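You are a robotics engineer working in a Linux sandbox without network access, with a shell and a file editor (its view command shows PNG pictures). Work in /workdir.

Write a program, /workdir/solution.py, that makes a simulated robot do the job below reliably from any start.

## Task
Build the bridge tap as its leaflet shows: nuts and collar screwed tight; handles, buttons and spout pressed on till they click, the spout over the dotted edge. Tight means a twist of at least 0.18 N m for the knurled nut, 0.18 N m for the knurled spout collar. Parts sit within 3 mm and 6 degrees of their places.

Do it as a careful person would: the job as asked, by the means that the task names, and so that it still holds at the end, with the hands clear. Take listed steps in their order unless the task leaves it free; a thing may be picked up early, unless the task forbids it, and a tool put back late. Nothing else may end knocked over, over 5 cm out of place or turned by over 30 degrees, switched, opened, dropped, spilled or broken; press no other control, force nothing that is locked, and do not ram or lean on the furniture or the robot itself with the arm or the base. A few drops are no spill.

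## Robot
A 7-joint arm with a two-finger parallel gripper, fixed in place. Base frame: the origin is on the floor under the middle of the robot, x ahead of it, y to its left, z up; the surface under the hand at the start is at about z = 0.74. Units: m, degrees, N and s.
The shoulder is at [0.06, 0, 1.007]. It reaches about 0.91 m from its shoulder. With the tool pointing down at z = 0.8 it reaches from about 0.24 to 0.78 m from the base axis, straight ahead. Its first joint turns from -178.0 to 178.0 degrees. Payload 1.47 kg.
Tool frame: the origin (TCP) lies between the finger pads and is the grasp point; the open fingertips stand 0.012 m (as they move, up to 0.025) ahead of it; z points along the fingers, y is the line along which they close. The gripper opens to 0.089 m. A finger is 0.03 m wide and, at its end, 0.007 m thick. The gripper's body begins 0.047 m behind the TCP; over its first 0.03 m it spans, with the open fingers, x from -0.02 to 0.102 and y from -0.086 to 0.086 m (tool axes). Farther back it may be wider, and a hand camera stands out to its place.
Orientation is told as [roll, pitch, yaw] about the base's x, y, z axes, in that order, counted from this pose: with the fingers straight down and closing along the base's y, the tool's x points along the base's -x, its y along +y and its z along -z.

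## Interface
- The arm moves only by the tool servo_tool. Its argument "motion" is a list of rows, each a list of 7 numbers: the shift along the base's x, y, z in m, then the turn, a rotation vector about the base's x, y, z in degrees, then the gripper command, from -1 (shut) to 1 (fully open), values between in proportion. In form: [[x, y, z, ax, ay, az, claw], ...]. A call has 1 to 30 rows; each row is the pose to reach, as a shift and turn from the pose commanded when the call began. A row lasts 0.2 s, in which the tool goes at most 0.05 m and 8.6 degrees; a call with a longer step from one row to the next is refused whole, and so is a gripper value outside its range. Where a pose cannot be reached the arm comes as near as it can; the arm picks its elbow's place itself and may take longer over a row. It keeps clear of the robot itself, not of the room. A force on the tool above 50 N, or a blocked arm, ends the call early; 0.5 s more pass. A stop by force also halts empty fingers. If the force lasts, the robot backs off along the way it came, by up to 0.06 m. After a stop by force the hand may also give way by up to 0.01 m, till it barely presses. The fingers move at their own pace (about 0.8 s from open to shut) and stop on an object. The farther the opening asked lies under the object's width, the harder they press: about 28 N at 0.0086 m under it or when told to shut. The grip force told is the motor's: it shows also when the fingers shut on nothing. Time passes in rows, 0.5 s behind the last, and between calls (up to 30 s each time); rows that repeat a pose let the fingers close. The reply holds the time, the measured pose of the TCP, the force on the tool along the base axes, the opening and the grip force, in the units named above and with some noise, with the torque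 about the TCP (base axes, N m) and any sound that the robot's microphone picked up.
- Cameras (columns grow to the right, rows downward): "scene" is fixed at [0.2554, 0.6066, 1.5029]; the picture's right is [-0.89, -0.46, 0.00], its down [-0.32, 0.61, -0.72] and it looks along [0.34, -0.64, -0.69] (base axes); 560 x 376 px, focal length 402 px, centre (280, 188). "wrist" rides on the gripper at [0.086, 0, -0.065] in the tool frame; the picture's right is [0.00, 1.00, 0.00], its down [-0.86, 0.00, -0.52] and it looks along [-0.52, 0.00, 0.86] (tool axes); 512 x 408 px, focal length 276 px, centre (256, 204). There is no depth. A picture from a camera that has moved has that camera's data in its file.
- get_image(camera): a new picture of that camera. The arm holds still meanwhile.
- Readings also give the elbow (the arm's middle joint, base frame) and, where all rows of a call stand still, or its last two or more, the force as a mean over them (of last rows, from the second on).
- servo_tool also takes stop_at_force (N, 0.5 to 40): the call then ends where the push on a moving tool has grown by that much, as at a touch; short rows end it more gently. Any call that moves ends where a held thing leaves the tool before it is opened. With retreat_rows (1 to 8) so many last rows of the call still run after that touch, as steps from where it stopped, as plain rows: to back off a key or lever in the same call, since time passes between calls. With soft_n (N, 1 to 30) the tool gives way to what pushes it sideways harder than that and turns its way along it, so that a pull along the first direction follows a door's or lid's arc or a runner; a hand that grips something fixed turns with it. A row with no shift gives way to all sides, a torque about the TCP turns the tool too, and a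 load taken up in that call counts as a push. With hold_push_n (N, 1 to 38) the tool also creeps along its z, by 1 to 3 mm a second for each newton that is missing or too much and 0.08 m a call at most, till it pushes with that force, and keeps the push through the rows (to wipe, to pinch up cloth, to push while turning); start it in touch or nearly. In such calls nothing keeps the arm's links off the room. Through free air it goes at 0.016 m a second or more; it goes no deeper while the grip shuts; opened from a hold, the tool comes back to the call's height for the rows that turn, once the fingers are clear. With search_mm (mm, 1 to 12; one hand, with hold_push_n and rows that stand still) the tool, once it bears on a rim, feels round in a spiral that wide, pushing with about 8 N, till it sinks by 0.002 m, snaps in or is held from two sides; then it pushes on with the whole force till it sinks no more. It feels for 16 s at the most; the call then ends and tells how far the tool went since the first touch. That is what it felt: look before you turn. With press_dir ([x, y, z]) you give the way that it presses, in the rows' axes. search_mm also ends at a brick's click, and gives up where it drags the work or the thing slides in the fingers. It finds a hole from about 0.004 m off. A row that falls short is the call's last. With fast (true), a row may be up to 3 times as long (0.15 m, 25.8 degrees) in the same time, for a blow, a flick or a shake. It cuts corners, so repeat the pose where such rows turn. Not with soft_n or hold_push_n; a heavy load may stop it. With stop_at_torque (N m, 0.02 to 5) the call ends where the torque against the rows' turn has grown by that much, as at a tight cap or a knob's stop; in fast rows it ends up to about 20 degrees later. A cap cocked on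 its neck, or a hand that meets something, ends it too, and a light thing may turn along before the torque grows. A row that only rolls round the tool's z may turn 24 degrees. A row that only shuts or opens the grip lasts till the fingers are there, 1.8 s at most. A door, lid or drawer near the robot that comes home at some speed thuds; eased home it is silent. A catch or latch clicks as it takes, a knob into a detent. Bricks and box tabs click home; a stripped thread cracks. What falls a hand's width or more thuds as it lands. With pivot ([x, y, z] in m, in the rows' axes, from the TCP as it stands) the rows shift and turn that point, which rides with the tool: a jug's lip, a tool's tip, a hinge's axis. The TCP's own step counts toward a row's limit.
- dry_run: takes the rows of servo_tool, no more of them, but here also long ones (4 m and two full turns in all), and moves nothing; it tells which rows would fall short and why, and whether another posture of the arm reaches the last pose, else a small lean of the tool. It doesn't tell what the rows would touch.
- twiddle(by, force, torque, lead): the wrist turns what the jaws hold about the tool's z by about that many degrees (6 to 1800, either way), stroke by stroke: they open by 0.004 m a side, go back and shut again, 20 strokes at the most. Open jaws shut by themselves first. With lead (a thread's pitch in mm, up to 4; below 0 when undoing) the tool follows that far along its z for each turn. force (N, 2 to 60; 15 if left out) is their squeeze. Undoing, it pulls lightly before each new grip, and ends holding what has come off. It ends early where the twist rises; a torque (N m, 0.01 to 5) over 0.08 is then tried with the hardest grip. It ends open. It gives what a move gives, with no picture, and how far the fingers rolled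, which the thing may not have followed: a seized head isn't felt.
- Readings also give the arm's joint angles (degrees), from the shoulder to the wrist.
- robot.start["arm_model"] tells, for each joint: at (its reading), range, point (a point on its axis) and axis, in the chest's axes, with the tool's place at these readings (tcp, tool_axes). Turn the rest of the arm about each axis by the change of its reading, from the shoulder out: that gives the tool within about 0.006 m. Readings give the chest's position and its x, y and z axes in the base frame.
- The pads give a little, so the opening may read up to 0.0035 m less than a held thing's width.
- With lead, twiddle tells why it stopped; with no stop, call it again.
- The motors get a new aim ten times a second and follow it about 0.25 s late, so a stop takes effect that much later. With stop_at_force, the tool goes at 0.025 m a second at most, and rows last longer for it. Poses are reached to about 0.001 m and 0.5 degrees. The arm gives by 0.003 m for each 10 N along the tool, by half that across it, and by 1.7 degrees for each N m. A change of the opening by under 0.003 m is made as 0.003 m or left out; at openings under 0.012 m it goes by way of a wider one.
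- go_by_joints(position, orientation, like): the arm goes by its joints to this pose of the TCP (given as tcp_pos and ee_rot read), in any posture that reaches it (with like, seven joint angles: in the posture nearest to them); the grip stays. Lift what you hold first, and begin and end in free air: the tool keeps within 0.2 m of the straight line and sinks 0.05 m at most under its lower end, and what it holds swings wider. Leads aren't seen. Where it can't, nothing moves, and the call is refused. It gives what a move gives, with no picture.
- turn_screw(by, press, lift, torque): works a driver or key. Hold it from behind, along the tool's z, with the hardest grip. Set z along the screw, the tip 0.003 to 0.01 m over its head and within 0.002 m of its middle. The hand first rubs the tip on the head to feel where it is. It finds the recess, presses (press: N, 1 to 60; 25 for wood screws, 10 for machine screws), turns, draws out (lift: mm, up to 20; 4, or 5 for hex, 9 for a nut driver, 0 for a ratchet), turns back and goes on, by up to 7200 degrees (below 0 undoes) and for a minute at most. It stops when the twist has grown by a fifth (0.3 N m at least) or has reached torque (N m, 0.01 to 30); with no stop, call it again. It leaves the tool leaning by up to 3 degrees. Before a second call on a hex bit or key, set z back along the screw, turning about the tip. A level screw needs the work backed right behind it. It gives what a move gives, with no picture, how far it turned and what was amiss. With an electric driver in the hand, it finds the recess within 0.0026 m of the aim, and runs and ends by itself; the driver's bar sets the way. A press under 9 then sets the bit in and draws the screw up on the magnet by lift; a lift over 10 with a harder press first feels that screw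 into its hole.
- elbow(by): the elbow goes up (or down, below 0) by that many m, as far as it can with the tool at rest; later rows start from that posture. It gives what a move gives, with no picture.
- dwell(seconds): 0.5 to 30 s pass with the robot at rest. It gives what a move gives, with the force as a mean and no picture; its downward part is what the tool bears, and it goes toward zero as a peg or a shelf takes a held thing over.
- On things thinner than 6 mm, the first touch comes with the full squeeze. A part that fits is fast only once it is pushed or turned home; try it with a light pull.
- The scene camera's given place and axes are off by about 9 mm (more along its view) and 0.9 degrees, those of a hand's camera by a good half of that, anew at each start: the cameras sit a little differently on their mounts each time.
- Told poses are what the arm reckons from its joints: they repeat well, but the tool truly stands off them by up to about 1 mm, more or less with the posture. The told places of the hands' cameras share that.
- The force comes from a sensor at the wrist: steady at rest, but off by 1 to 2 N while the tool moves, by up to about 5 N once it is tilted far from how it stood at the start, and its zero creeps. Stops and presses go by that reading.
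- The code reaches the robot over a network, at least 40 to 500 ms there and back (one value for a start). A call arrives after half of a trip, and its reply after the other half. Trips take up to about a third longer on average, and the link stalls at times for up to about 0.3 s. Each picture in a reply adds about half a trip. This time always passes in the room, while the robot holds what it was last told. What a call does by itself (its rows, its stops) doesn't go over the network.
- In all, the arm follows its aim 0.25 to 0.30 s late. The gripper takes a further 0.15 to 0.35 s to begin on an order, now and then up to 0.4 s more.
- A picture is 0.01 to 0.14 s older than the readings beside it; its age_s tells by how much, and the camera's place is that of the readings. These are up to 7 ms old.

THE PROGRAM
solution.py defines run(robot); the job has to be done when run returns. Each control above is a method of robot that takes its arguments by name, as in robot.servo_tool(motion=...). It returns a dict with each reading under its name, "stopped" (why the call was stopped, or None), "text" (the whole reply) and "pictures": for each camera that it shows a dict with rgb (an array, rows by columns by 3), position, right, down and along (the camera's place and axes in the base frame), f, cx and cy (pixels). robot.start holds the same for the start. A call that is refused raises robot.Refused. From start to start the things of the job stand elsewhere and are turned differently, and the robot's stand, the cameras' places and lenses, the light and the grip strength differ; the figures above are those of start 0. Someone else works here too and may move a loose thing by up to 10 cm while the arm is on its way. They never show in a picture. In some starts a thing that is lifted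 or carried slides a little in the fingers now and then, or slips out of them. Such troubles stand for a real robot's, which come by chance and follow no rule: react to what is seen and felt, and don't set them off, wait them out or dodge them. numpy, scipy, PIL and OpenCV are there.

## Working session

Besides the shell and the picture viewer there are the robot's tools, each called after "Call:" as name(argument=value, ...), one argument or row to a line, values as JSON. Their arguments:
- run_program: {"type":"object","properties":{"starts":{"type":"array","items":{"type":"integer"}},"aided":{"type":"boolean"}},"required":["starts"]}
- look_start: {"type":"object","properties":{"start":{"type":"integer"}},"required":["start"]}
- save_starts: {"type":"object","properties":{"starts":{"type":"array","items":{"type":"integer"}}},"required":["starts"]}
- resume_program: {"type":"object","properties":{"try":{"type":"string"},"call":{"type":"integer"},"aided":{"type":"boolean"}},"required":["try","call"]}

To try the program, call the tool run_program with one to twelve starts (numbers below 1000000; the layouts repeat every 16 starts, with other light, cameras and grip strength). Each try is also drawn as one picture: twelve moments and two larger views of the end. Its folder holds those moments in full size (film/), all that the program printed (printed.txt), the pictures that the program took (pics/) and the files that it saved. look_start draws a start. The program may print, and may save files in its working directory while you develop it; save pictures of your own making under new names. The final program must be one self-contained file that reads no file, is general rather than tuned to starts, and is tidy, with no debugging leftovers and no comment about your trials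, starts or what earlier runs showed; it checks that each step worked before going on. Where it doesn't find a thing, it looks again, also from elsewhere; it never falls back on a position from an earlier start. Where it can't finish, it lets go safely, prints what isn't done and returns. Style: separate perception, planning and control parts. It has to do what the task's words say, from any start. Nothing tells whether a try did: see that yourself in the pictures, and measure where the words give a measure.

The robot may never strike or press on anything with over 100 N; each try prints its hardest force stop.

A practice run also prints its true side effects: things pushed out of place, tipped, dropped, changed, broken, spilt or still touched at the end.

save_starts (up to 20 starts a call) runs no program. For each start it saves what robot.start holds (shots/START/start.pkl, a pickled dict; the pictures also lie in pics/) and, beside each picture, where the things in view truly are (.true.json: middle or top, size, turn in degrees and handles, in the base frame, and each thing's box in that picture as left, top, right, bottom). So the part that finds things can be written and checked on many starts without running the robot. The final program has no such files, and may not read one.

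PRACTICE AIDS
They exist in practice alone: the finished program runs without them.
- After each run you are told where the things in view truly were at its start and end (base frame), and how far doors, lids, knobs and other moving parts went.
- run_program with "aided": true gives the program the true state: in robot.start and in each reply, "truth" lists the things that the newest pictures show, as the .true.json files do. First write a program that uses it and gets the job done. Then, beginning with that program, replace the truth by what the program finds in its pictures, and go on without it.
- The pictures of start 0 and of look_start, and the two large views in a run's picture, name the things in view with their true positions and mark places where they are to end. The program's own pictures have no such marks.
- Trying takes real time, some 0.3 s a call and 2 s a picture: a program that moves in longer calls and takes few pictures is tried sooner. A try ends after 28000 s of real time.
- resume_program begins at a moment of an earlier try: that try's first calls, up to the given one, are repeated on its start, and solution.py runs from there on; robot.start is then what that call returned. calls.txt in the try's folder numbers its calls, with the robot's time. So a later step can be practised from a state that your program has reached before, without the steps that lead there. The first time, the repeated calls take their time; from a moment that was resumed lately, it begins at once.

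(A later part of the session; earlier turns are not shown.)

```bash
cd /workdir/src; cat 38_scene.py 50_kinematics.py 55_paths.py
```

```text
def fit_plate(shape, views, pose, reaches, spreads, solids):
    """The pose of a flat rectangle refined on its rim, and the share of the rim that was found."""
    rim = shape.creases.any(1)
    values, share = fit_edges(
        lambda trial, reach: [match_edges(view, shape.points[rim], shape.creases[rim], trial, reach, solids) for view in views],
        lambda values: nudged(pose, values), spreads, reaches)
    return nudged(pose, values), share


def find_leaflet(views, board, solids):
    """Looks behind the board for a leaning sheet that is paper inside and wood in front; gives its foot's pose."""
    x, y, yaw = grid(np.arange(0.13, 0.3, 0.01), np.arange(-0.24, 0.241, 0.012), np.arange(-12, 13, 3))
    feet = board @ shift(x, y, -BOARD_THICKNESS) @ turn(Z, yaw)
    inside = apply(LEAFLET_LEAN, np.stack(grid(np.linspace(-0.135, 0.135, 5), np.linspace(-0.197, 0.197, 7), 0), -1))
    outside = apply(LEAFLET_LEAN, np.stack(np.c_[grid(np.linspace(-0.135, 0.135, 7), (-0.223, 0.223), 0),
                                                grid(-0.163, np.linspace(-0.197, 0.197, 9), 0)], -1))
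    score = 0
    for view in views:
        paper = blurred(view.finishes[CHROME] - 0.2 * view.free, 2) * view.uncovered(solids)
        score += sample(paper, view.project(apply(feet, inside))).sum(1) - sample(paper, view.project(apply(feet, outside))).sum(1)
    return feet[score.argmax()]


def level_map(views, images, cells, solids):
    """The images laid onto the cells and averaged, nearer views counting more; and how well each cell is seen."""
    total, seen = 0, 0
    for view, image in zip(views, images):
        values, weights = np.moveaxis(sample(np.dstack([image, view.free * view.uncovered(solids)]), view.project(cells)), -1, 0)
        weights = weights * (0.3 / norm(cells - position(view.pose))) ** 2
        total, seen = total + weights * values, seen + weights
    return total / np.maximum(seen, 1e-6), seen


def find_cloths(views, board, solids):
    """Boxes around the big blue patches beside the board."""
    size = 0.01
    x, y = np.meshgrid(np.arange(-0.6, 0.6, size), np.arange(-0.8, 0.8, size), indexing="ij")
    local = np.stack([x, y, 0 * x], -1)
    blue, seen = level_map(views, [view.finishes[BLUE] for view in views], apply(board, local), solids)
    labels, count = ndimage.label(ndimage.binary_opening((blue > 0.3) & (seen > 0), np.ones((4, 4))))
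    patches = [local[labels == label] / MM for label in range(1, count + 1)]
    return [box(*np.transpose([patch.min(0) - 12, patch.max(0) + [12, 12, 90]])).moved(board) for patch in patches]


@dataclass(eq=False)
class Part:
    kind: Kind
    pose: np.ndarray
    evidence: dict = field(default_factory=dict)      # for each kind that it was compared with
    views: list = field(default_factory=list)         # from close by

    @property
    def solids(self):
        return moved(self.kind.solids, self.pose)

    @property
    def middle(self):
        return apply(self.pose, self.kind.shape.middle[None])[0]

    @property
    def stands(self):
        return tilt_of(self.pose) < 1


class Scene:
    """What is known of the workplace."""

    LEAST_EVIDENCE = 35

    def __init__(self):
        self.body = None
        self.board = None
        self.surroundings = []
        self.loose = []
        self.mounted = []            # parts whose poses are given in the body's frame
        self.unknown_below = NOMINAL_BOARD_HEIGHT + 0.27

    def ground(self):
        """The table, the board and the body's slab."""
        if self.board is None:
            return []
        return [box((-1500, 1500), (-1500, 1500), (-100, -BOARD_THICKNESS / MM)).moved(self.board),
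                box((-125, 125), (-370, 370), (-40, 0)).moved(self.board), BODY_SOLIDS[0].moved(self.body)]

    def tap(self):
        """The body with what is mounted on it."""
        return moved(BODY_SOLIDS + [solid for part in self.mounted for solid in part.solids], self.body)

    def fixtures(self):
        spouts = [solid for part in self.loose if part.kind is SPOUT for solid in part.solids]
        return self.tap() + moved(STAND_SOLIDS, self.board) + self.surroundings + spouts

    def standing(self, without=None):
        """Everything that stands on the ground, but for one loose part."""
        if self.board is None:
            return []
        return (self.tap() + moved(STAND_SOLIDS, self.board) + self.surroundings
                + [solid for part in self.loose if part is not without for solid in part.solids])

    def solids(self, without=None):
        return self.ground()[:2] + self.standing(without)

    def map_fixtures(self, views):
        """Finds the board, the spout on its stand, the leaflet and any cloth."""
        solids = moved(BODY_SOLIDS + STAND_SOLIDS + moved(SPOUT.solids, SPOUT_ON_STAND), self.body)
        self.board, _ = fit_plate(BOARD_TOP, views, self.body, (10, 6, 3, 2), [0.01, 0.01, 1e-4, 0.01, 0.01, 2], solids)
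        sheet, _ = fit_plate(LEAFLET_SHEET, views, find_leaflet(views, self.board, solids) @ LEAFLET_LEAN,
                             (10, 7, 5, 3, 2), [0.01, 0.01, 0.003, 0.5, 0.5, 2], solids)
        leaflet = moved(LEAFLET_SOLIDS, sheet @ inverse(LEAFLET_LEAN))
        self.surroundings = leaflet + find_cloths(views, self.board, solids + leaflet)
        self.loose = [Part(SPOUT, self.board @ SPOUT_ON_STAND)]

    def map_parts(self, views, hiding=(), least_seen=0.2):
        """Forgets the small parts whose places the pictures show bare, and takes in those that are new."""
        size = 0.003
        x, y = np.meshgrid(np.arange(-0.34, 0.34, size), np.arange(-0.56, 0.56, size), indexing="ij")
        cells = apply(self.board, np.stack([x, y, 0 * x + 0.005], -1))
        fixtures = self.fixtures() + list(hiding)
        foreign, seen = level_map(views, [view.foreign for view in views], cells, fixtures)
        seen = seen > least_seen
        foreign = blurred(foreign * seen, 0.006 / size)
        for part in list(self.loose):
            near = norm((cells - part.middle)[..., :2]) < 0.014
            if part.kind is not SPOUT and near.any() and seen[near].all() and foreign[near].max() < 0.15:
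                self.loose.remove(part)
        peaks = (foreign == ndimage.maximum_filter(foreign, 7)) & (foreign > 0.36)
        for spot in cells[peaks][np.argsort(-foreign[peaks])]:
            showing = [view for view in views if view.shows(spot[None], fixtures)[0]]
            if showing and not self._explains(spot, showing):
                showing.sort(key=lambda view: norm(position(view.pose) - spot))
                part = self.identify(showing[:3], spot)
                if part and all(norm(part.middle - other.middle) > 0.02 for other in self.loose):
                    self.loose.append(part)

    def _explains(self, spot, views):
        """Whether one of the cameras sees a known part in front of the spot."""
        rays = np.array([spot + np.arange(-0.02, 0.06, 0.004)[:, None] * unit(position(view.pose) - spot) for view in views])
        return distance_to([solid for part in self.loose for solid in part.solids], rays).min() < 0.005

    def identify(self, views, spot, reach=0.008):
        """The part at the spot that best explains the pictures, or None."""
        poses, evidence = {}, {}
        for kind in SMALL_KINDS:
            poses[kind], evidence[kind] = recognise(kind, views, spot, self.ground(), reach)
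        kind = max(evidence, key=evidence.get)
        return Part(kind, poses[kind], evidence) if evidence[kind] > self.LEAST_EVIDENCE else None

    def refine(self, part, views):
        """Fits a loose part's pose closely; one that is nearly upright is taken to stand on the ground."""
        kind, solids = part.kind, self.standing(part)
        middle = shift_by(kind.shape.middle)
        if kind.reversible and tilt_of(part.pose) > 90:
            part.pose = part.pose @ middle @ turn(Y, 180) @ inverse(middle)
        if kind is SPOUT:
            spreads = [0.003, 0.003, 1e-4, 0.001, 0.001, 2] if part.stands else [0.003] * 3 + [2] * 3
            part.pose, _ = fit_part(kind, views, part.pose, spreads, (8, 5, 3, 2, 1.5), solids)
            return
        if not part.stands:
            part.pose, _ = fit_part(kind, views, part.pose, [0.001] * 3 + [4] * 3, solids=solids)
        if tilt_of(part.pose) < 10:
            levels = np.array([solid.pose[2, 3] + solid.half[2] for solid in self.ground()])
            level = levels[np.abs(levels - part.pose[2, 3]).argmin()]
            upright = placed_at(turn(Z, yaw_of(part.pose)), part.middle * [1, 1, 0] + level * Z)
            spreads = [0.002, 0.002, 1e-4, 0.001, 0.001, 4 if kind.period else 0.001]
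            part.pose, _ = fit_part(kind, views, upright, spreads, (3, 2, 1.5), solids)

# ======================================================================================
# Planning
# ======================================================================================

class Kinematics:
    """The arm's geometry as the robot tells it. Postures are solved with the elbow up."""

    ELBOW_UP = np.array([0.0, 35, 0, 80, 0, 65, 0])
    LEAST_BEND = 32      # of the elbow joint, which keeps the arm from stretching fully
    STIFFNESS = np.array([1500, 1500, 1000, 1000, 1000, 800, 800])      # of the joints, N m per radian

    def __init__(self, start):
        model = start["arm_model"]
        chest = shift_by(start["chest position"])
        tool = shift_by(model["tcp"])
        tool[:3, :3] = Rotation.from_matrix(np.transpose(model["tool_axes"])).as_matrix()
        self.tool = chest @ tool
        self.rest = np.array(model["at"], float)
        self.limits = np.array(model["range"], float) + [4, -4]
        self.axes = unit(model["axis"])
        self.points = apply(chest, np.array(model["point"], float))
        self.shoulder = self.points[1]

    def forward(self, joints):
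        """Tool poses, and a point on each joint's axis and its direction, for rows of joint angles."""
        chain = np.tile(np.eye(4), (len(joints), 1, 1))
        points, axes = [], []
        for point, axis, angles in zip(self.points, self.axes, (joints - self.rest).T):
            points.append(chain[:, :3, :3] @ point + position(chain))
            axes.append(chain[:, :3, :3] @ axis)
            link = turn(axis, angles)
            link[:, :3, 3] = point - link[:, :3, :3] @ point
            chain = chain @ link
        return chain @ self.tool, np.stack(points, 1), np.stack(axes, 1)

    def jacobian(self, joints):
        """Tool poses, and the tool's shift and turn for each radian of each joint."""
        poses, points, axes = self.forward(joints)
        columns = np.concatenate([np.cross(axes, position(poses)[:, None] - points), axes], -1)
        return poses, np.swapaxes(columns, 1, 2)

    def give(self, joints, force):
        """The step by which the tool's aim must lead its pose for it to exert that force."""
        (pose,), (jacobian,) = self.jacobian(joints[None])
        step = jacobian @ (jacobian[:3].T @ force / self.STIFFNESS)
        shifted = step[:3] + 0.00015 * (force + axis_of(pose) * (axis_of(pose) @ force))
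        return np.r_[shifted, np.degrees(step[3:])] / 0.84

    def guess(self, poses):
        """Rough joint angles: the arm swung toward each pose, and the hand rolled to suit it."""
        joints = np.tile(self.ELBOW_UP, (len(poses), 1))
        left = inverse(self.forward(joints[:1])[0])
        offsets = position(poses) - self.shoulder
        joints[:, 0] = np.degrees(np.arctan2(offsets[:, 1], offsets[:, 0]))
        left = left @ turn(Z, -joints[:, 0]) @ poses
        joints[:, 6] = np.degrees(np.arctan2(left[:, 1, 0] - left[:, 0, 1], left[:, 0, 0] + left[:, 1, 1]))
        return joints

    def solve(self, poses):
        """Joint angles for the poses, and which of the poses can be reached."""
        joints = self.guess(poses)
        weights = np.array([1, 1, 1, 0.3, 0.3, 0.3])
        for _ in range(16):
            reached, jacobian = self.jacobian(joints)
            errors = step_between(reached, poses) * weights
            errors[:, 3:] = np.radians(errors[:, 3:])
            jacobian = jacobian * weights[:, None]
            jacobian[:, :, 2] = 0
            transposed = np.swapaxes(jacobian, 1, 2)
            change = np.degrees(transposed @ np.linalg.solve(jacobian @ transposed + 2e-4 * np.eye(6),
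                                                             errors[..., None]))[..., 0]
            joints += change * np.minimum(1, 25 / (np.abs(change).max(1, keepdims=True) + 1e-9))
            joints[:, 3] = np.maximum(joints[:, 3], self.LEAST_BEND)
        joints[:, 6] = wrapped(joints[:, 6])
        within = ((joints > self.limits[:, 0]) & (joints < self.limits[:, 1])).all(1)
        return joints, within & (norm(errors) < 0.0005)

    def link_spheres(self, joints):
        """Centres and radii of spheres that cover the upper arm, the forearm and the wrist."""
        _, points, axes = self.forward(joints)
        shoulder, upper, elbow, wrist, flange = (points[:, i] for i in (1, 2, 3, 5, 6))
        centres = [shoulder + (upper - shoulder) * share for share in (0.35, 0.5, 0.65, 0.8, 1.0)]
        centres += [elbow] + [wrist - axes[:, 4] * back for back in np.arange(0, 0.33, 0.04)] + [flange]
        return np.stack(centres, 1), np.array([0.058] * 6 + [0.052] * 10)

    def may_reach(self, poses):
        """A quick test that weeds out most poses that are too far away."""
        flange = position(poses) - 0.247 * axis_of(poses) - self.shoulder
        along = (flange * axis_of(poses)).sum(-1)
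        across = np.sqrt(np.maximum(norm(flange) ** 2 - along ** 2, 0))
        return np.hypot(across - 0.076, along) < 0.65


class Pathfinder:
    """Finds postures, viewpoints and paths that keep the arm and the hand clear of the scene."""

    MARGIN = 0.018

    def __init__(self, kinematics, scene):
        self.kinematics = kinematics
        self.scene = scene

    def clearance(self, joints, poses, points, solids):
        """How far the arm's links and the given tool points stay from the solids, for each pose."""
        centres, radii = self.kinematics.link_spheres(joints)
        links = (distance_to(solids, centres, 0.1) - radii).min(1)
        tool = apply(poses, points)
        above_unknown = tool[..., 2].min(1) - self.scene.unknown_below
        return np.minimum.reduce([links, distance_to(solids, tool, 0.03).min(1), above_unknown])

    def usable(self, poses, points, solids, margin):
        """Which poses can be reached with that much room around the given tool points."""
        good = self.kinematics.may_reach(poses)
        if good.any():
            joints, reached = self.kinematics.solve(poses[good])
            if reached.any():
                reached[reached] = self.clearance(joints[reached], poses[good][reached], points, solids) > margin
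            good[good] = reached
        return good

    def viewpoint(self, target, distance, points, joints, earlier=(), slant=30, subject=None):
        """A tool pose that shows the target from about that distance and slant, unlike earlier sight lines."""
        yaw, pitch, bearing, stretch = grid(np.arange(0, 360, 15), (-30, -15, 0, 15, 30, 45, 60),
                                            (6, 18, 32), (1, 1.2, 1.5, 1.9, 2.4))
        poses = turn(Z, yaw) @ turn(Y, pitch) @ DOWN
        sights = axis_of(poses @ turn(Y, -bearing))
        cameras = target - sights * (distance * stretch)[:, None]
        poses = placed_at(poses, cameras - poses[:, :3, :3] @ CAMERA_PLACE)
        cost = (np.abs(angle_between(sights, -Z) - slant) / 15 + np.abs(pitch) / 40 + np.abs(bearing - 28) / 60
                + 3 * (stretch - 1) + np.abs(self.kinematics.guess(poses)[:, 6] - joints[6]) / 200)
        for sight in earlier:
            cost += 4 * np.maximum(0, 1 - angle_between(sights, sight) / 42)
        rays = target - sights[:, None] * np.arange(0.03, distance, 0.006)[:, None]
        cost += 400 * np.maximum(0, 0.014 - distance_to(self.scene.solids(subject), rays).min(1))
        solids = self.scene.solids()
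        for batch in by_cost(cost, self.kinematics.may_reach(poses)):
            good = self.usable(poses[batch], points, solids, self.MARGIN)
            if good.any():
                return poses[batch[good][0]]
        return None

    def route(self, joints, goal, points, solids):
        """Joint angles to pass through on the way to the goal pose, or None."""
        start = self.kinematics.forward(joints[None])[0][0]
        poses = np.concatenate([[start, goal], self._refuges(start), self._refuges(goal)])
        nodes, good = self.kinematics.solve(poses)
        if not good[1]:
            return None
        nodes[0] = joints
        room = self.clearance(nodes, poses, points, solids)
        good = good & (room > self.MARGIN / 2)
        good[:2] = True
        nodes, poses, room = nodes[good], poses[good], np.minimum(room[good], self.MARGIN)
        lengths = (norm(position(poses)[:, None] - position(poses)) + 0.06
                   + norm((nodes[:, None] - nodes)[..., 3:]) / 1500)
        checked = set()
        while True:
            total, before = dijkstra(lengths, indices=0, return_predecessors=True)
            if np.isinf(total[1]):
                return None
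            chain = [1]
            while chain[0] != 0:
                chain.insert(0, before[chain[0]])
            edges = [edge for edge in zip(chain, chain[1:]) if edge not in checked]
            if not edges:
                return nodes[chain]
            for a, b in edges:
                checked.add((a, b))
                if not self._is_free(nodes[a], nodes[b], room[a], room[b], points, solids):
                    lengths[a, b] = lengths[b, a] = np.inf
                    break

    def _refuges(self, pose):
        """Poses behind, above and robot-ward of a pose, through which a path may lead."""
        inward = unit((self.kinematics.shoulder - position(pose)) * [1, 1, 0])
        upright = placed_at(turn_onto(axis_of(pose), -Z) @ pose, position(pose))
        rise, pull = grid((0.03, 0.06, 0.1, 0.15, 0.21, 0.28, 0.34), (0, 0.4, 0.9))
        lifts = shift_by(rise[:, None] * (Z + pull[:, None] * inward))
        backs = pose @ shift(z=-np.array([0.02, 0.05, 0.1, 0.16]))
        return np.concatenate([backs, lifts @ pose] + [lifts[9:] @ upright] * bool(tilt_of(pose) < 170))

    def _is_free(self, a, b, room_a, room_b, points, solids):
        """Whether a straight move of the joints keeps the margin, which may taper toward tight ends."""
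        levers = np.array([0.8, 0.8, 0.5, 0.55, 0.3, 0.3, 0.11])
        count = int(norm(np.radians(b - a) * levers) / 0.012) + 3
        joints = np.linspace(a, b, count)
        poses = self.kinematics.forward(joints)[0]
        gone = np.r_[0, np.cumsum(norm(np.diff(position(poses), axis=0)))]
        needed = np.minimum(room_a + 0.15 * gone, room_b + 0.15 * (gone[-1] - gone))
        needed = np.minimum(needed, self.MARGIN) - 0.0015
        for first in range(0, count, 12):
            part = slice(first, first + 12)
            if (self.clearance(joints[part], poses[part], points, solids) < needed[part]).any():
                return False
        return True


def by_cost(cost, allowed=True, size=32):
    """Batches of indices, the cheapest first."""
    order = np.argsort(cost)
    order = order[np.broadcast_to(allowed, cost.shape)[order]]
    return [order[first:first + size] for first in range(0, len(order), size)]
```

```bash
cd /workdir/src; cat 58_grasps.py 70_control.py
```

```text
@dataclass
class Grasp:
    pose: np.ndarray      # of the tool, in the part's frame
    width: float          # of the part between the pads
    opening: float        # of the fingers as they come and go


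def pad_holds(band, leans):
    """Ways to hold a band with the pads closing along its y: tool poses in the part's frame, and their costs."""
    heights = np.linspace(band.low + 2, band.high - 2, min(int((band.high - band.low) / 8 + 1.5) | 1, 7))
    lean, height, across, depth = grid(leans, heights, (-10, -5, 0, 5, 10), (3.5, 6, 8, 14))
    poses = (shift(band.offset * MM, 0, height * MM) @ turn(Y, lean) @ DOWN
             @ shift(across * MM, 0, depth * MM - tip_reach(band.width)))
    return poses, 5 / depth + (across / 12) ** 2 + np.abs(height - heights.mean()) / (band.high - band.low) + 2 / band.radius


def lowest_hand_point(poses, width):
    """The height of the hand's lowest corner at each tool pose."""
    corners = np.concatenate([solid.corners() for solid in finger_solids(width) + PALM_SOLIDS])
    corners = corners[ConvexHull(corners).vertices]
    return (poses[..., 2, :3] @ corners.T).min(-1) + poses[..., 2, 3]


def hand_fits(kind, grasp):
    """Whether the hand can come up to the part and shut with only its pads touching."""
    points = apply(inverse(grasp.pose), kind.skin)
    on_the_way = points + np.array([0, 0.01, 0.022, 0.036])[:, None, None] * Z
    return (distance_to(finger_solids(grasp.width), points).min() > -0.0008
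            and distance_to(finger_solids(grasp.opening) + PALM_SOLIDS, on_the_way).min() > 0.002)


class GraspPlanner:
    """Chooses how to take a part and where to put it down."""

    STANDOFF = 0.05
    GAPS = (0.014, 0.008)      # by how much the fingers open wider than a part: where there is room, and where not
    YAWS = np.arange(0, 360, 15)

    def __init__(self, paths):
        self.paths = paths
        self.scene = paths.scene

    def room(self, tools, width, opening, without=None, lift=STANDOFF):
        """The room around the hand as it comes along its z, shuts and lifts; negative where that can't be done."""
        standing, ground = self.scene.standing(without), self.scene.ground()[:2]
        points = np.concatenate([hand_points(width), hand_points(opening)])
        room = np.where(self.paths.kinematics.may_reach(tools), 0.02, -1)
        backs = [tools @ shift(z=-back) for back in (0, self.STANDOFF, 0.022)]
        for poses in backs + [shift(z=lift) @ tools, shift(z=lift / 2) @ tools]:
            left = np.flatnonzero(room > 0)
            if len(left):
                joints, reached = self.paths.kinematics.solve(poses[left])
                centres, radii = self.paths.kinematics.link_spheres(joints)
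                hand = apply(poses[left], points)
                room[left] = np.minimum.reduce([
                    room[left], np.where(reached, 1, -1),
                    (distance_to(ground + standing, centres, 0.1) - radii).min(1) - 0.006,
                    distance_to(standing, hand, 0.025).min(1) - 0.002,
                    np.where(distance_to(ground, hand, 0.005).min(1) > 0.0012, 1, -1)])
        return room

    def upright(self, part, tips, joints):
        """A grasp along a standing part's axis, with the fingertips that high above its foot; or None."""
        width = part.kind.bands[0].width
        yaws = np.arange(0, 360, part.kind.period or 15)
        grasps = turn(Z, yaws) @ shift(z=tips + tip_reach(width)) @ DOWN
        tools = part.pose @ grasps
        for gap in self.GAPS:
            room = self.room(tools, width, width + gap, part)
            if room.max() > 0:
                cost = self._awkwardness(tools, part.middle, joints, part) - np.minimum(room, 0.01) / 0.004
                return Grasp(grasps[np.where(room > 0, cost, np.inf).argmin()], width, width + gap)
        return None

    def _awkwardness(self, tools, target, joints, subject=None):
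        """A cost for the wrist's roll, and for things between the camera at its standoff and the target."""
        roll = wrapped(self.paths.kinematics.guess(tools)[:, 6])
        cameras = apply(tools, CAMERA_PLACE[None] - self.STANDOFF * Z)
        rays = target + (cameras - target) * np.linspace(0.2, 1, 20)[:, None]
        hidden = distance_to(self.scene.standing(subject), rays).min(1) < 0.012
        return np.abs(roll - joints[6]) / 180 + (roll / 140) ** 4 + 2 * hidden

    def mounting_pose(self, kind, grasp, place, lift, joints):
        """The pose, among those that equal the place, in which the held part is best brought to the tap; or None."""
        places = place @ turn(Z, np.arange(0, 360, kind.period or 15))
        tools = places @ grasp.pose
        room = self.room(shift(z=0.006) @ tools, grasp.width, grasp.opening, lift=lift)
        cost = self._awkwardness(tools, position(place) + 0.03 * Z, joints) - room / 0.005
        return places[np.where(room > 0, cost, np.inf).argmin()] if room.max() > 0 else None

    def _seems_free(self, tools, width, without):
        """A quick test of reach and of a few of the hand's points."""
        opening = width + self.GAPS[1]
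        tips = np.concatenate([solid.corners() for solid in finger_solids(opening)[::5]])
        free = (self.paths.kinematics.may_reach(tools)
                & (lowest_hand_point(tools, width) > self.scene.board[2, 3] - BOARD_THICKNESS))
        for points in (tips, hand_points(opening)[::-40], hand_points(opening)[::9]):
            if free.any():
                free[free] = distance_to(self.scene.solids(without), apply(tools[free], points), 0.005).min(1) > 0.0012
        return free

    def _likely_holds(self, part, leans):
        """The pad holds, from all sides, that seem free: their spins, unspun poses, widths and costs."""
        found = []
        level_spin = 0 if part.kind.period else np.degrees(np.arctan2(part.pose[2, 1], part.pose[2, 0]))
        for band in part.kind.bands:
            poses, costs = pad_holds(band, leans)
            spins, index = grid(np.add(band.spins, level_spin), np.arange(len(poses)))
            tools = (part.pose @ turn(Z, np.add(band.spins, level_spin))[:, None] @ poses).reshape(-1, 4, 4)
            free = self._seems_free(tools, band.width, part)
            index = index[free]
            found.append((spins[free], poses[index], np.full(len(index), band.width), costs[index] + lean_of(tools[free]) / 50))
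        return [np.concatenate(column) for column in zip(*found)]

    def _workable(self, part, poses, widths, costs):
        """Yields the index and the Grasp of the holds that work where the part lies, roughly the cheapest first."""
        costs = costs + np.random.default_rng(0).uniform(0, 0.5, len(costs))
        for batch in by_cost(costs, np.isfinite(costs), 32)[:150]:
            batch = batch[self.paths.usable(part.pose @ poses[batch], np.zeros((1, 3)), self.scene.solids(part), 0.004)]
            for width, gap in product(np.unique(widths[batch]), self.GAPS):
                some = [i for i in batch[widths[batch] == width] if hand_fits(part.kind, Grasp(poses[i], width, width + gap))]
                if some:
                    room = self.room(part.pose @ poses[some], width, width + gap, part)
                    yield from ((i, Grasp(poses[i], width, width + gap)) for i in np.array(some)[room > 0])

    def slanted(self, part, place):
        """A grasp for the spout that serves both where it lies and at its place; or None.

        The pads close in the plane of its arch, so that its weight can't swing it, and the camera sees its foot.
        """
        spins, poses, widths, costs = self._likely_holds(part, np.arange(-90, 91, 15))
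        poses = turn(Z, spins) @ poses
        costs += np.abs(wrapped(spins - 90, 180)) / 10
        costs += np.maximum(40 - angle_between(position(poses @ shift_by(CAMERA_PLACE)), Z), 0) / 5
        lifted = shift(z=2 * self.STANDOFF) @ place
        costs[~(self.paths.kinematics.may_reach(lifted @ poses) & self._seems_free(place @ poses, widths.max(), part))] = np.inf
        for _, grasp in self._workable(part, poses, widths, costs):
            if self.room((place @ grasp.pose)[None], grasp.width, grasp.opening, part, 2 * self.STANDOFF)[0] > 0.003:
                return grasp
        return None

    def restanding(self, part):
        """A grasp and a pose on free ground that bring the part nearer to standing within reach; or None.

        A part that is too far over is first laid on its side, and so is the spout, which can't stand.
        A small part may be let go a little askew or aloft.
        """
        spins, poses, widths, costs = self._likely_holds(part, np.arange(-180, 180, 7.5))
        tilts, askew = np.arange(0, tilt_of(part.pose) + 45, 90), np.array([0, 8, 16, -8, -16])
        if part.kind is SPOUT:
            tilts, askew = [90], np.zeros(1)
            costs[spins % 180 != 90] = np.inf
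        for tilt in tilts:
            attitudes = turn(Y, np.r_[tilt + askew, -tilt - askew])
            hull = apply(turn(Z, 90), part.kind.shape.hull)
            attitudes = shift(z=-apply(attitudes, hull)[..., 2].min(1)) @ attitudes
            tools = attitudes[:, None] @ poses
            aloft = np.zeros(tools.shape[:2])
            for width in np.unique(widths):
                aloft[:, widths == width] = np.maximum(0.002 - lowest_hand_point(tools[:, widths == width], width), 0)
            extra = np.abs(np.tile(askew, 2))[:, None] / 8 + aloft / 0.002 + lean_of(tools) / 50
            extra[aloft > 0.005] = np.inf
            best = extra.argmin(0)
            for i, grasp in islice(self._workable(part, turn(Z, spins) @ poses, widths, costs + extra.min(0)), 12):
                attitude = shift(z=aloft[best[i], i]) @ attitudes[best[i]] @ turn(Z, -spins[i])
                place = self.free_place(part.kind, attitude, grasp, part)
                if place is not None:
                    return grasp, place
        return None

    def free_place(self, kind, attitude, grasp, without=None):
        """Where on level, open ground and well within reach a held part can be put down in that attitude; or None."""
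        size, shoulder = 0.01, self.paths.kinematics.shoulder
        x, y = np.meshgrid(np.arange(-0.34, 0.341, size), np.arange(-0.6, 0.601, size), indexing="ij")
        outside = np.maximum(np.abs(x) - 0.125, np.abs(y) - 0.37)
        cells = apply(self.scene.board, np.stack([x, y, -BOARD_THICKNESS * (outside > 0)], -1))
        space = np.minimum(distance_to(self.scene.standing(without), cells + 0.015 * Z, 0.07), 3 * np.abs(outside))
        away = norm((cells - shoulder)[..., :2])
        rows, columns = np.nonzero((space > 0.03) & (away > 0.33) & (away < 0.66))
        rows, columns = rows[::3], columns[::3]
        attitudes = turn(Z, self.YAWS) @ shift_by(-apply(attitude, kind.shape.middle[None])[0] * [1, 1, 0]) @ attitude
        footprints = apply(turn(Z, -yaw_of(self.scene.board)) @ attitudes, kind.skin[::4])[..., :2] / size
        spaces = ndimage.map_coordinates(space, [rows[:, None, None] + footprints[..., 0],
                                                 columns[:, None, None] + footprints[..., 1]], order=1).min(-1)
        spots = cells[rows, columns]
        costs = np.abs(away[rows, columns] - 0.52) / 0.1 - spaces.max(1) / 0.012 + np.abs(outside[rows, columns]) / 0.15
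        costs[spaces.max(1) < 0.022] = np.inf
        for _ in range(6):
            if np.isinf(costs).all():
                break
            best = costs.argmin()
            costs[norm(spots - spots[best]) < 0.06] = np.inf
            places = shift_by(spots[best]) @ attitudes[spaces[best] > 0.7 * spaces[best].max()]
            tools = places @ grasp.pose
            room = self.room(tools, grasp.width, grasp.opening, without)
            if room.max() > 0.004:
                outward = axis_of(tools) @ unit((spots[best] - shoulder) * [1, 1, 0])
                cost = self._awkwardness(tools, spots[best], np.zeros(7), without) - room / 0.005 - 2 * outward
                return places[np.where(room > 0.004, cost, np.inf).argmin()]
        return None

# ======================================================================================
# Control
# ======================================================================================

class Arm:
    """The robot's controls in terms of poses. `aim` follows the pose last commanded."""

    def __init__(self, robot, kinematics):
        self.robot = robot
        self.kinematics = kinematics
        self.reading = robot.start
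        self.aim = self.pose
        self.asked_opening = self.opening
        self.clicked = False
        self.held = None             # the Part in the hand, with its pose in the tool frame
        self.grasp = None
        self.lost = None             # a Part that has left the fingers, with the pose where that was noticed

    @property
    def pose(self):
        pose = shift_by(self.reading["tcp_pos"])
        pose[:3, :3] = Rotation.from_euler("xyz", self.reading["ee_rot"], degrees=True).as_matrix()
        return pose @ DOWN

    @property
    def joints(self):
        return np.array(self.reading["joint angles"], float)

    @property
    def opening(self):
        return self.reading["gripper_width"]

    @property
    def force(self):
        return np.array(self.reading.get("mean force", self.reading["force"]), float)

    def _note(self, reading):
        self.reading = reading
        self.clicked |= any(line.startswith("heard") and ("snap" in line or "click" in line)
                            for line in reading["text"].splitlines())

    def follow(self, waypoints, goal):
        """Goes through the joint waypoints to the goal pose, in hops that stay close to the planned path."""
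        hops = []
        for a, b in zip(waypoints, waypoints[1:]):
            count = int(max(np.abs(b - a)[:6].max() / 40, abs(b - a)[6] / 170)) + 1
            hops.extend(np.linspace(a, b, count + 1)[1:])
        poses = self.kinematics.forward(np.array(hops))[0]
        poses[-1] = goal
        for joints, pose in zip(hops, poses):
            angles = Rotation.from_matrix((pose @ DOWN)[:3, :3]).as_euler("xyz", degrees=True)
            try:
                self._note(self.robot.go_by_joints(position=position(pose).tolist(), orientation=angles.tolist(),
                                                   like=joints.tolist()))
                self.aim = pose
            except self.robot.Refused:
                self.slide(pose, 0.03)
            if self.reading["stopped"]:
                self.aim = self.pose
                raise Setback(f"the arm was stopped on its way: {self.reading['stopped']}")

    def slide(self, goal, stride=0.01, guard=None, hold=0):
        """Goes straight to the goal, stride by stride. With a guard force, tells whether it touched on the way."""
        whole = step_between(self.aim, goal)
        count = int(max(norm(whole[:3]) / stride, norm(whole[3:]) / 6)) + 1
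        poses = nudged(self.aim, whole * np.r_[np.arange(1, count + 1) / count, np.ones(hold)][:, None])
        claw = float(np.clip(2 * self.asked_opening / FULL_OPENING - 1, -1, 1))
        options = {"stop_at_force": guard} if guard else {}
        for first in range(0, len(poses), 30):
            start, batch = self.aim, poses[first:first + 30]
            rows = [step + [claw] for step in step_between(start, batch).tolist()]
            self._note(self.robot.servo_tool(motion=rows, **options))
            self.aim = batch[-1]
            if self.reading["stopped"] or "out of reach" in self.reading["text"]:
                step = step_between(start, batch[-1])
                share = (position(self.pose) - position(start)) @ step[:3] / max(step[:3] @ step[:3], 1e-12)
                self.aim = nudged(start, step * np.clip(share, 0, 1))
                if guard and "as much as was asked" in (self.reading["stopped"] or ""):
                    return True
                self.aim = self.pose
                raise Setback(f"a straight move fell short: {self.reading['stopped'] or 'out of reach'}")
        return False

    def rest(self, rows=3):
        """Holds still till the readings are steady."""
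        self.slide(self.aim, hold=rows - 1)

    def steer(self, goal, stride=0.01, guard=None, hold=0):
        """Like slide, but aims off by the servo's present error, so that the measured pose comes to the goal."""
        return self.slide(nudged(self.aim, step_between(self.pose, goal)), stride, guard, hold)

    def settle(self, goal, stride=0.01):
        for _ in range(3):
            self.steer(goal, stride, hold=3)
            if norm(position(self.pose) - position(goal)) < 0.00025:
                break

    def rise(self, height):
        self.slide(shift(z=height) @ self.aim, 0.008, hold=1)

    def withdraw(self, distance):
        self.slide(self.aim @ shift(z=-distance), 0.008, hold=1)

    def feel_down(self, depth, stride=0.002):
        """Goes down gently, and tells whether it touched something."""
        return self.slide(shift(z=-depth) @ self.aim, stride, guard=3, hold=1)

    def open_to(self, opening):
        self.asked_opening, self.held = min(opening, FULL_OPENING), None
        for _ in range(3):
            self.slide(self.aim)
            if abs(self.opening - self.asked_opening) < 0.003:
                break

    def grip(self, kind, grasp):
        self.asked_opening = 0
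        self.slide(self.aim)
        self.rest()
        self.held, self.grasp = Part(kind, inverse(grasp.pose)), grasp
        self.check_hold()

    def check_hold(self):
        if self.held and not -0.0045 < self.opening - self.grasp.width < 0.003:
            self.lost, self.held = Part(self.held.kind, self.pose @ self.held.pose), None
            raise Setback(f"the {self.lost.kind.name} is not in the fingers as it should be")

    def points(self):
        """Points on the hand and on what it holds, in the tool frame."""
        points = hand_points(self.opening)
        return np.concatenate([points, apply(self.held.pose, self.held.kind.skin)]) if self.held else points

    def press(self, most, lowest):
        """Pushes straight down, harder and harder, till a click, the force `most` or the TCP height `lowest`."""
        line, force = self.aim, 8

        def level():
            return shift(z=self.pose[2, 3] - line[2, 3]) @ line

        for _ in range(24):
            height = self.pose[2, 3]
            self.slide(nudged(level(), self.kinematics.give(self.joints, -force * Z)), 0.003, hold=3)
            stuck = height - self.pose[2, 3] < 0.001
            if self.clicked or self.pose[2, 3] < lowest or (stuck and force >= most):
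                break
            force = min(force + 6 * stuck, most)
        self.slide(level(), 0.006, hold=2)

    def screw(self, torque, pitch, most_turns):
        """Screws down what is between the fingers; tells by how many turns it became tight, or None."""
        rolled = 0
        while rolled < 360 * most_turns:
            self._note(self.robot.twiddle(by=360, force=20, lead=pitch, torque=torque))
            self.aim, self.asked_opening, self.held = self.pose, self.opening, None
            rolled += max(abs(self.reading["fingers rolled"]), 90)
            if "rose to the torque asked" in (self.reading["stopped"] or ""):
                return rolled / 360
        return None

    def picture(self):
        return self.robot.get_image(camera="wrist")["pictures"]["wrist"]


class Mover:
    """Moves the arm along planned paths, and picks parts up and puts them down."""

    def __init__(self, arm, paths):
        self.arm = arm
        self.paths = paths
        self.scene = paths.scene

    def travel(self, goal):
        waypoints = self.paths.route(self.arm.joints, goal, self.arm.points(), self.scene.solids())
        if waypoints is None:
            raise Setback("there is no clear way for the arm")
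        self.arm.follow(waypoints, goal)
        self.arm.rest()
        self.arm.check_hold()

    def take(self, part, grasp):
        """From the standoff: comes up to the part and grips it."""
        tool = part.pose @ grasp.pose
        self.arm.settle(tool @ shift(z=-0.04))
        if self.arm.steer(tool @ shift(z=-0.001), 0.005, guard=6, hold=3):
            raise Setback(f"the hand met something on its way to the {part.kind.name}")
        self.arm.settle(tool, 0.002)
        self.scene.loose.remove(part)
        self.arm.grip(part.kind, grasp)

    def lift(self):
        self.arm.rise(GraspPlanner.STANDOFF)
        self.arm.check_hold()

    def put_down(self, place):
        """From above the place: lowers the held part till it is there or touches, lets go and withdraws."""
        held = self.arm.held
        tool = place @ inverse(held.pose)
        if not self.arm.steer(shift(z=0.008) @ tool, 0.005, guard=5, hold=3):
            self.arm.feel_down(self.arm.pose[2, 3] - tool[2, 3] + 0.0005)
        self.scene.loose.append(Part(held.kind, self.arm.pose @ held.pose, {held.kind: np.inf}))
        self.arm.open_to(self.arm.grasp.opening)
        self.arm.withdraw(GraspPlanner.STANDOFF)
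```

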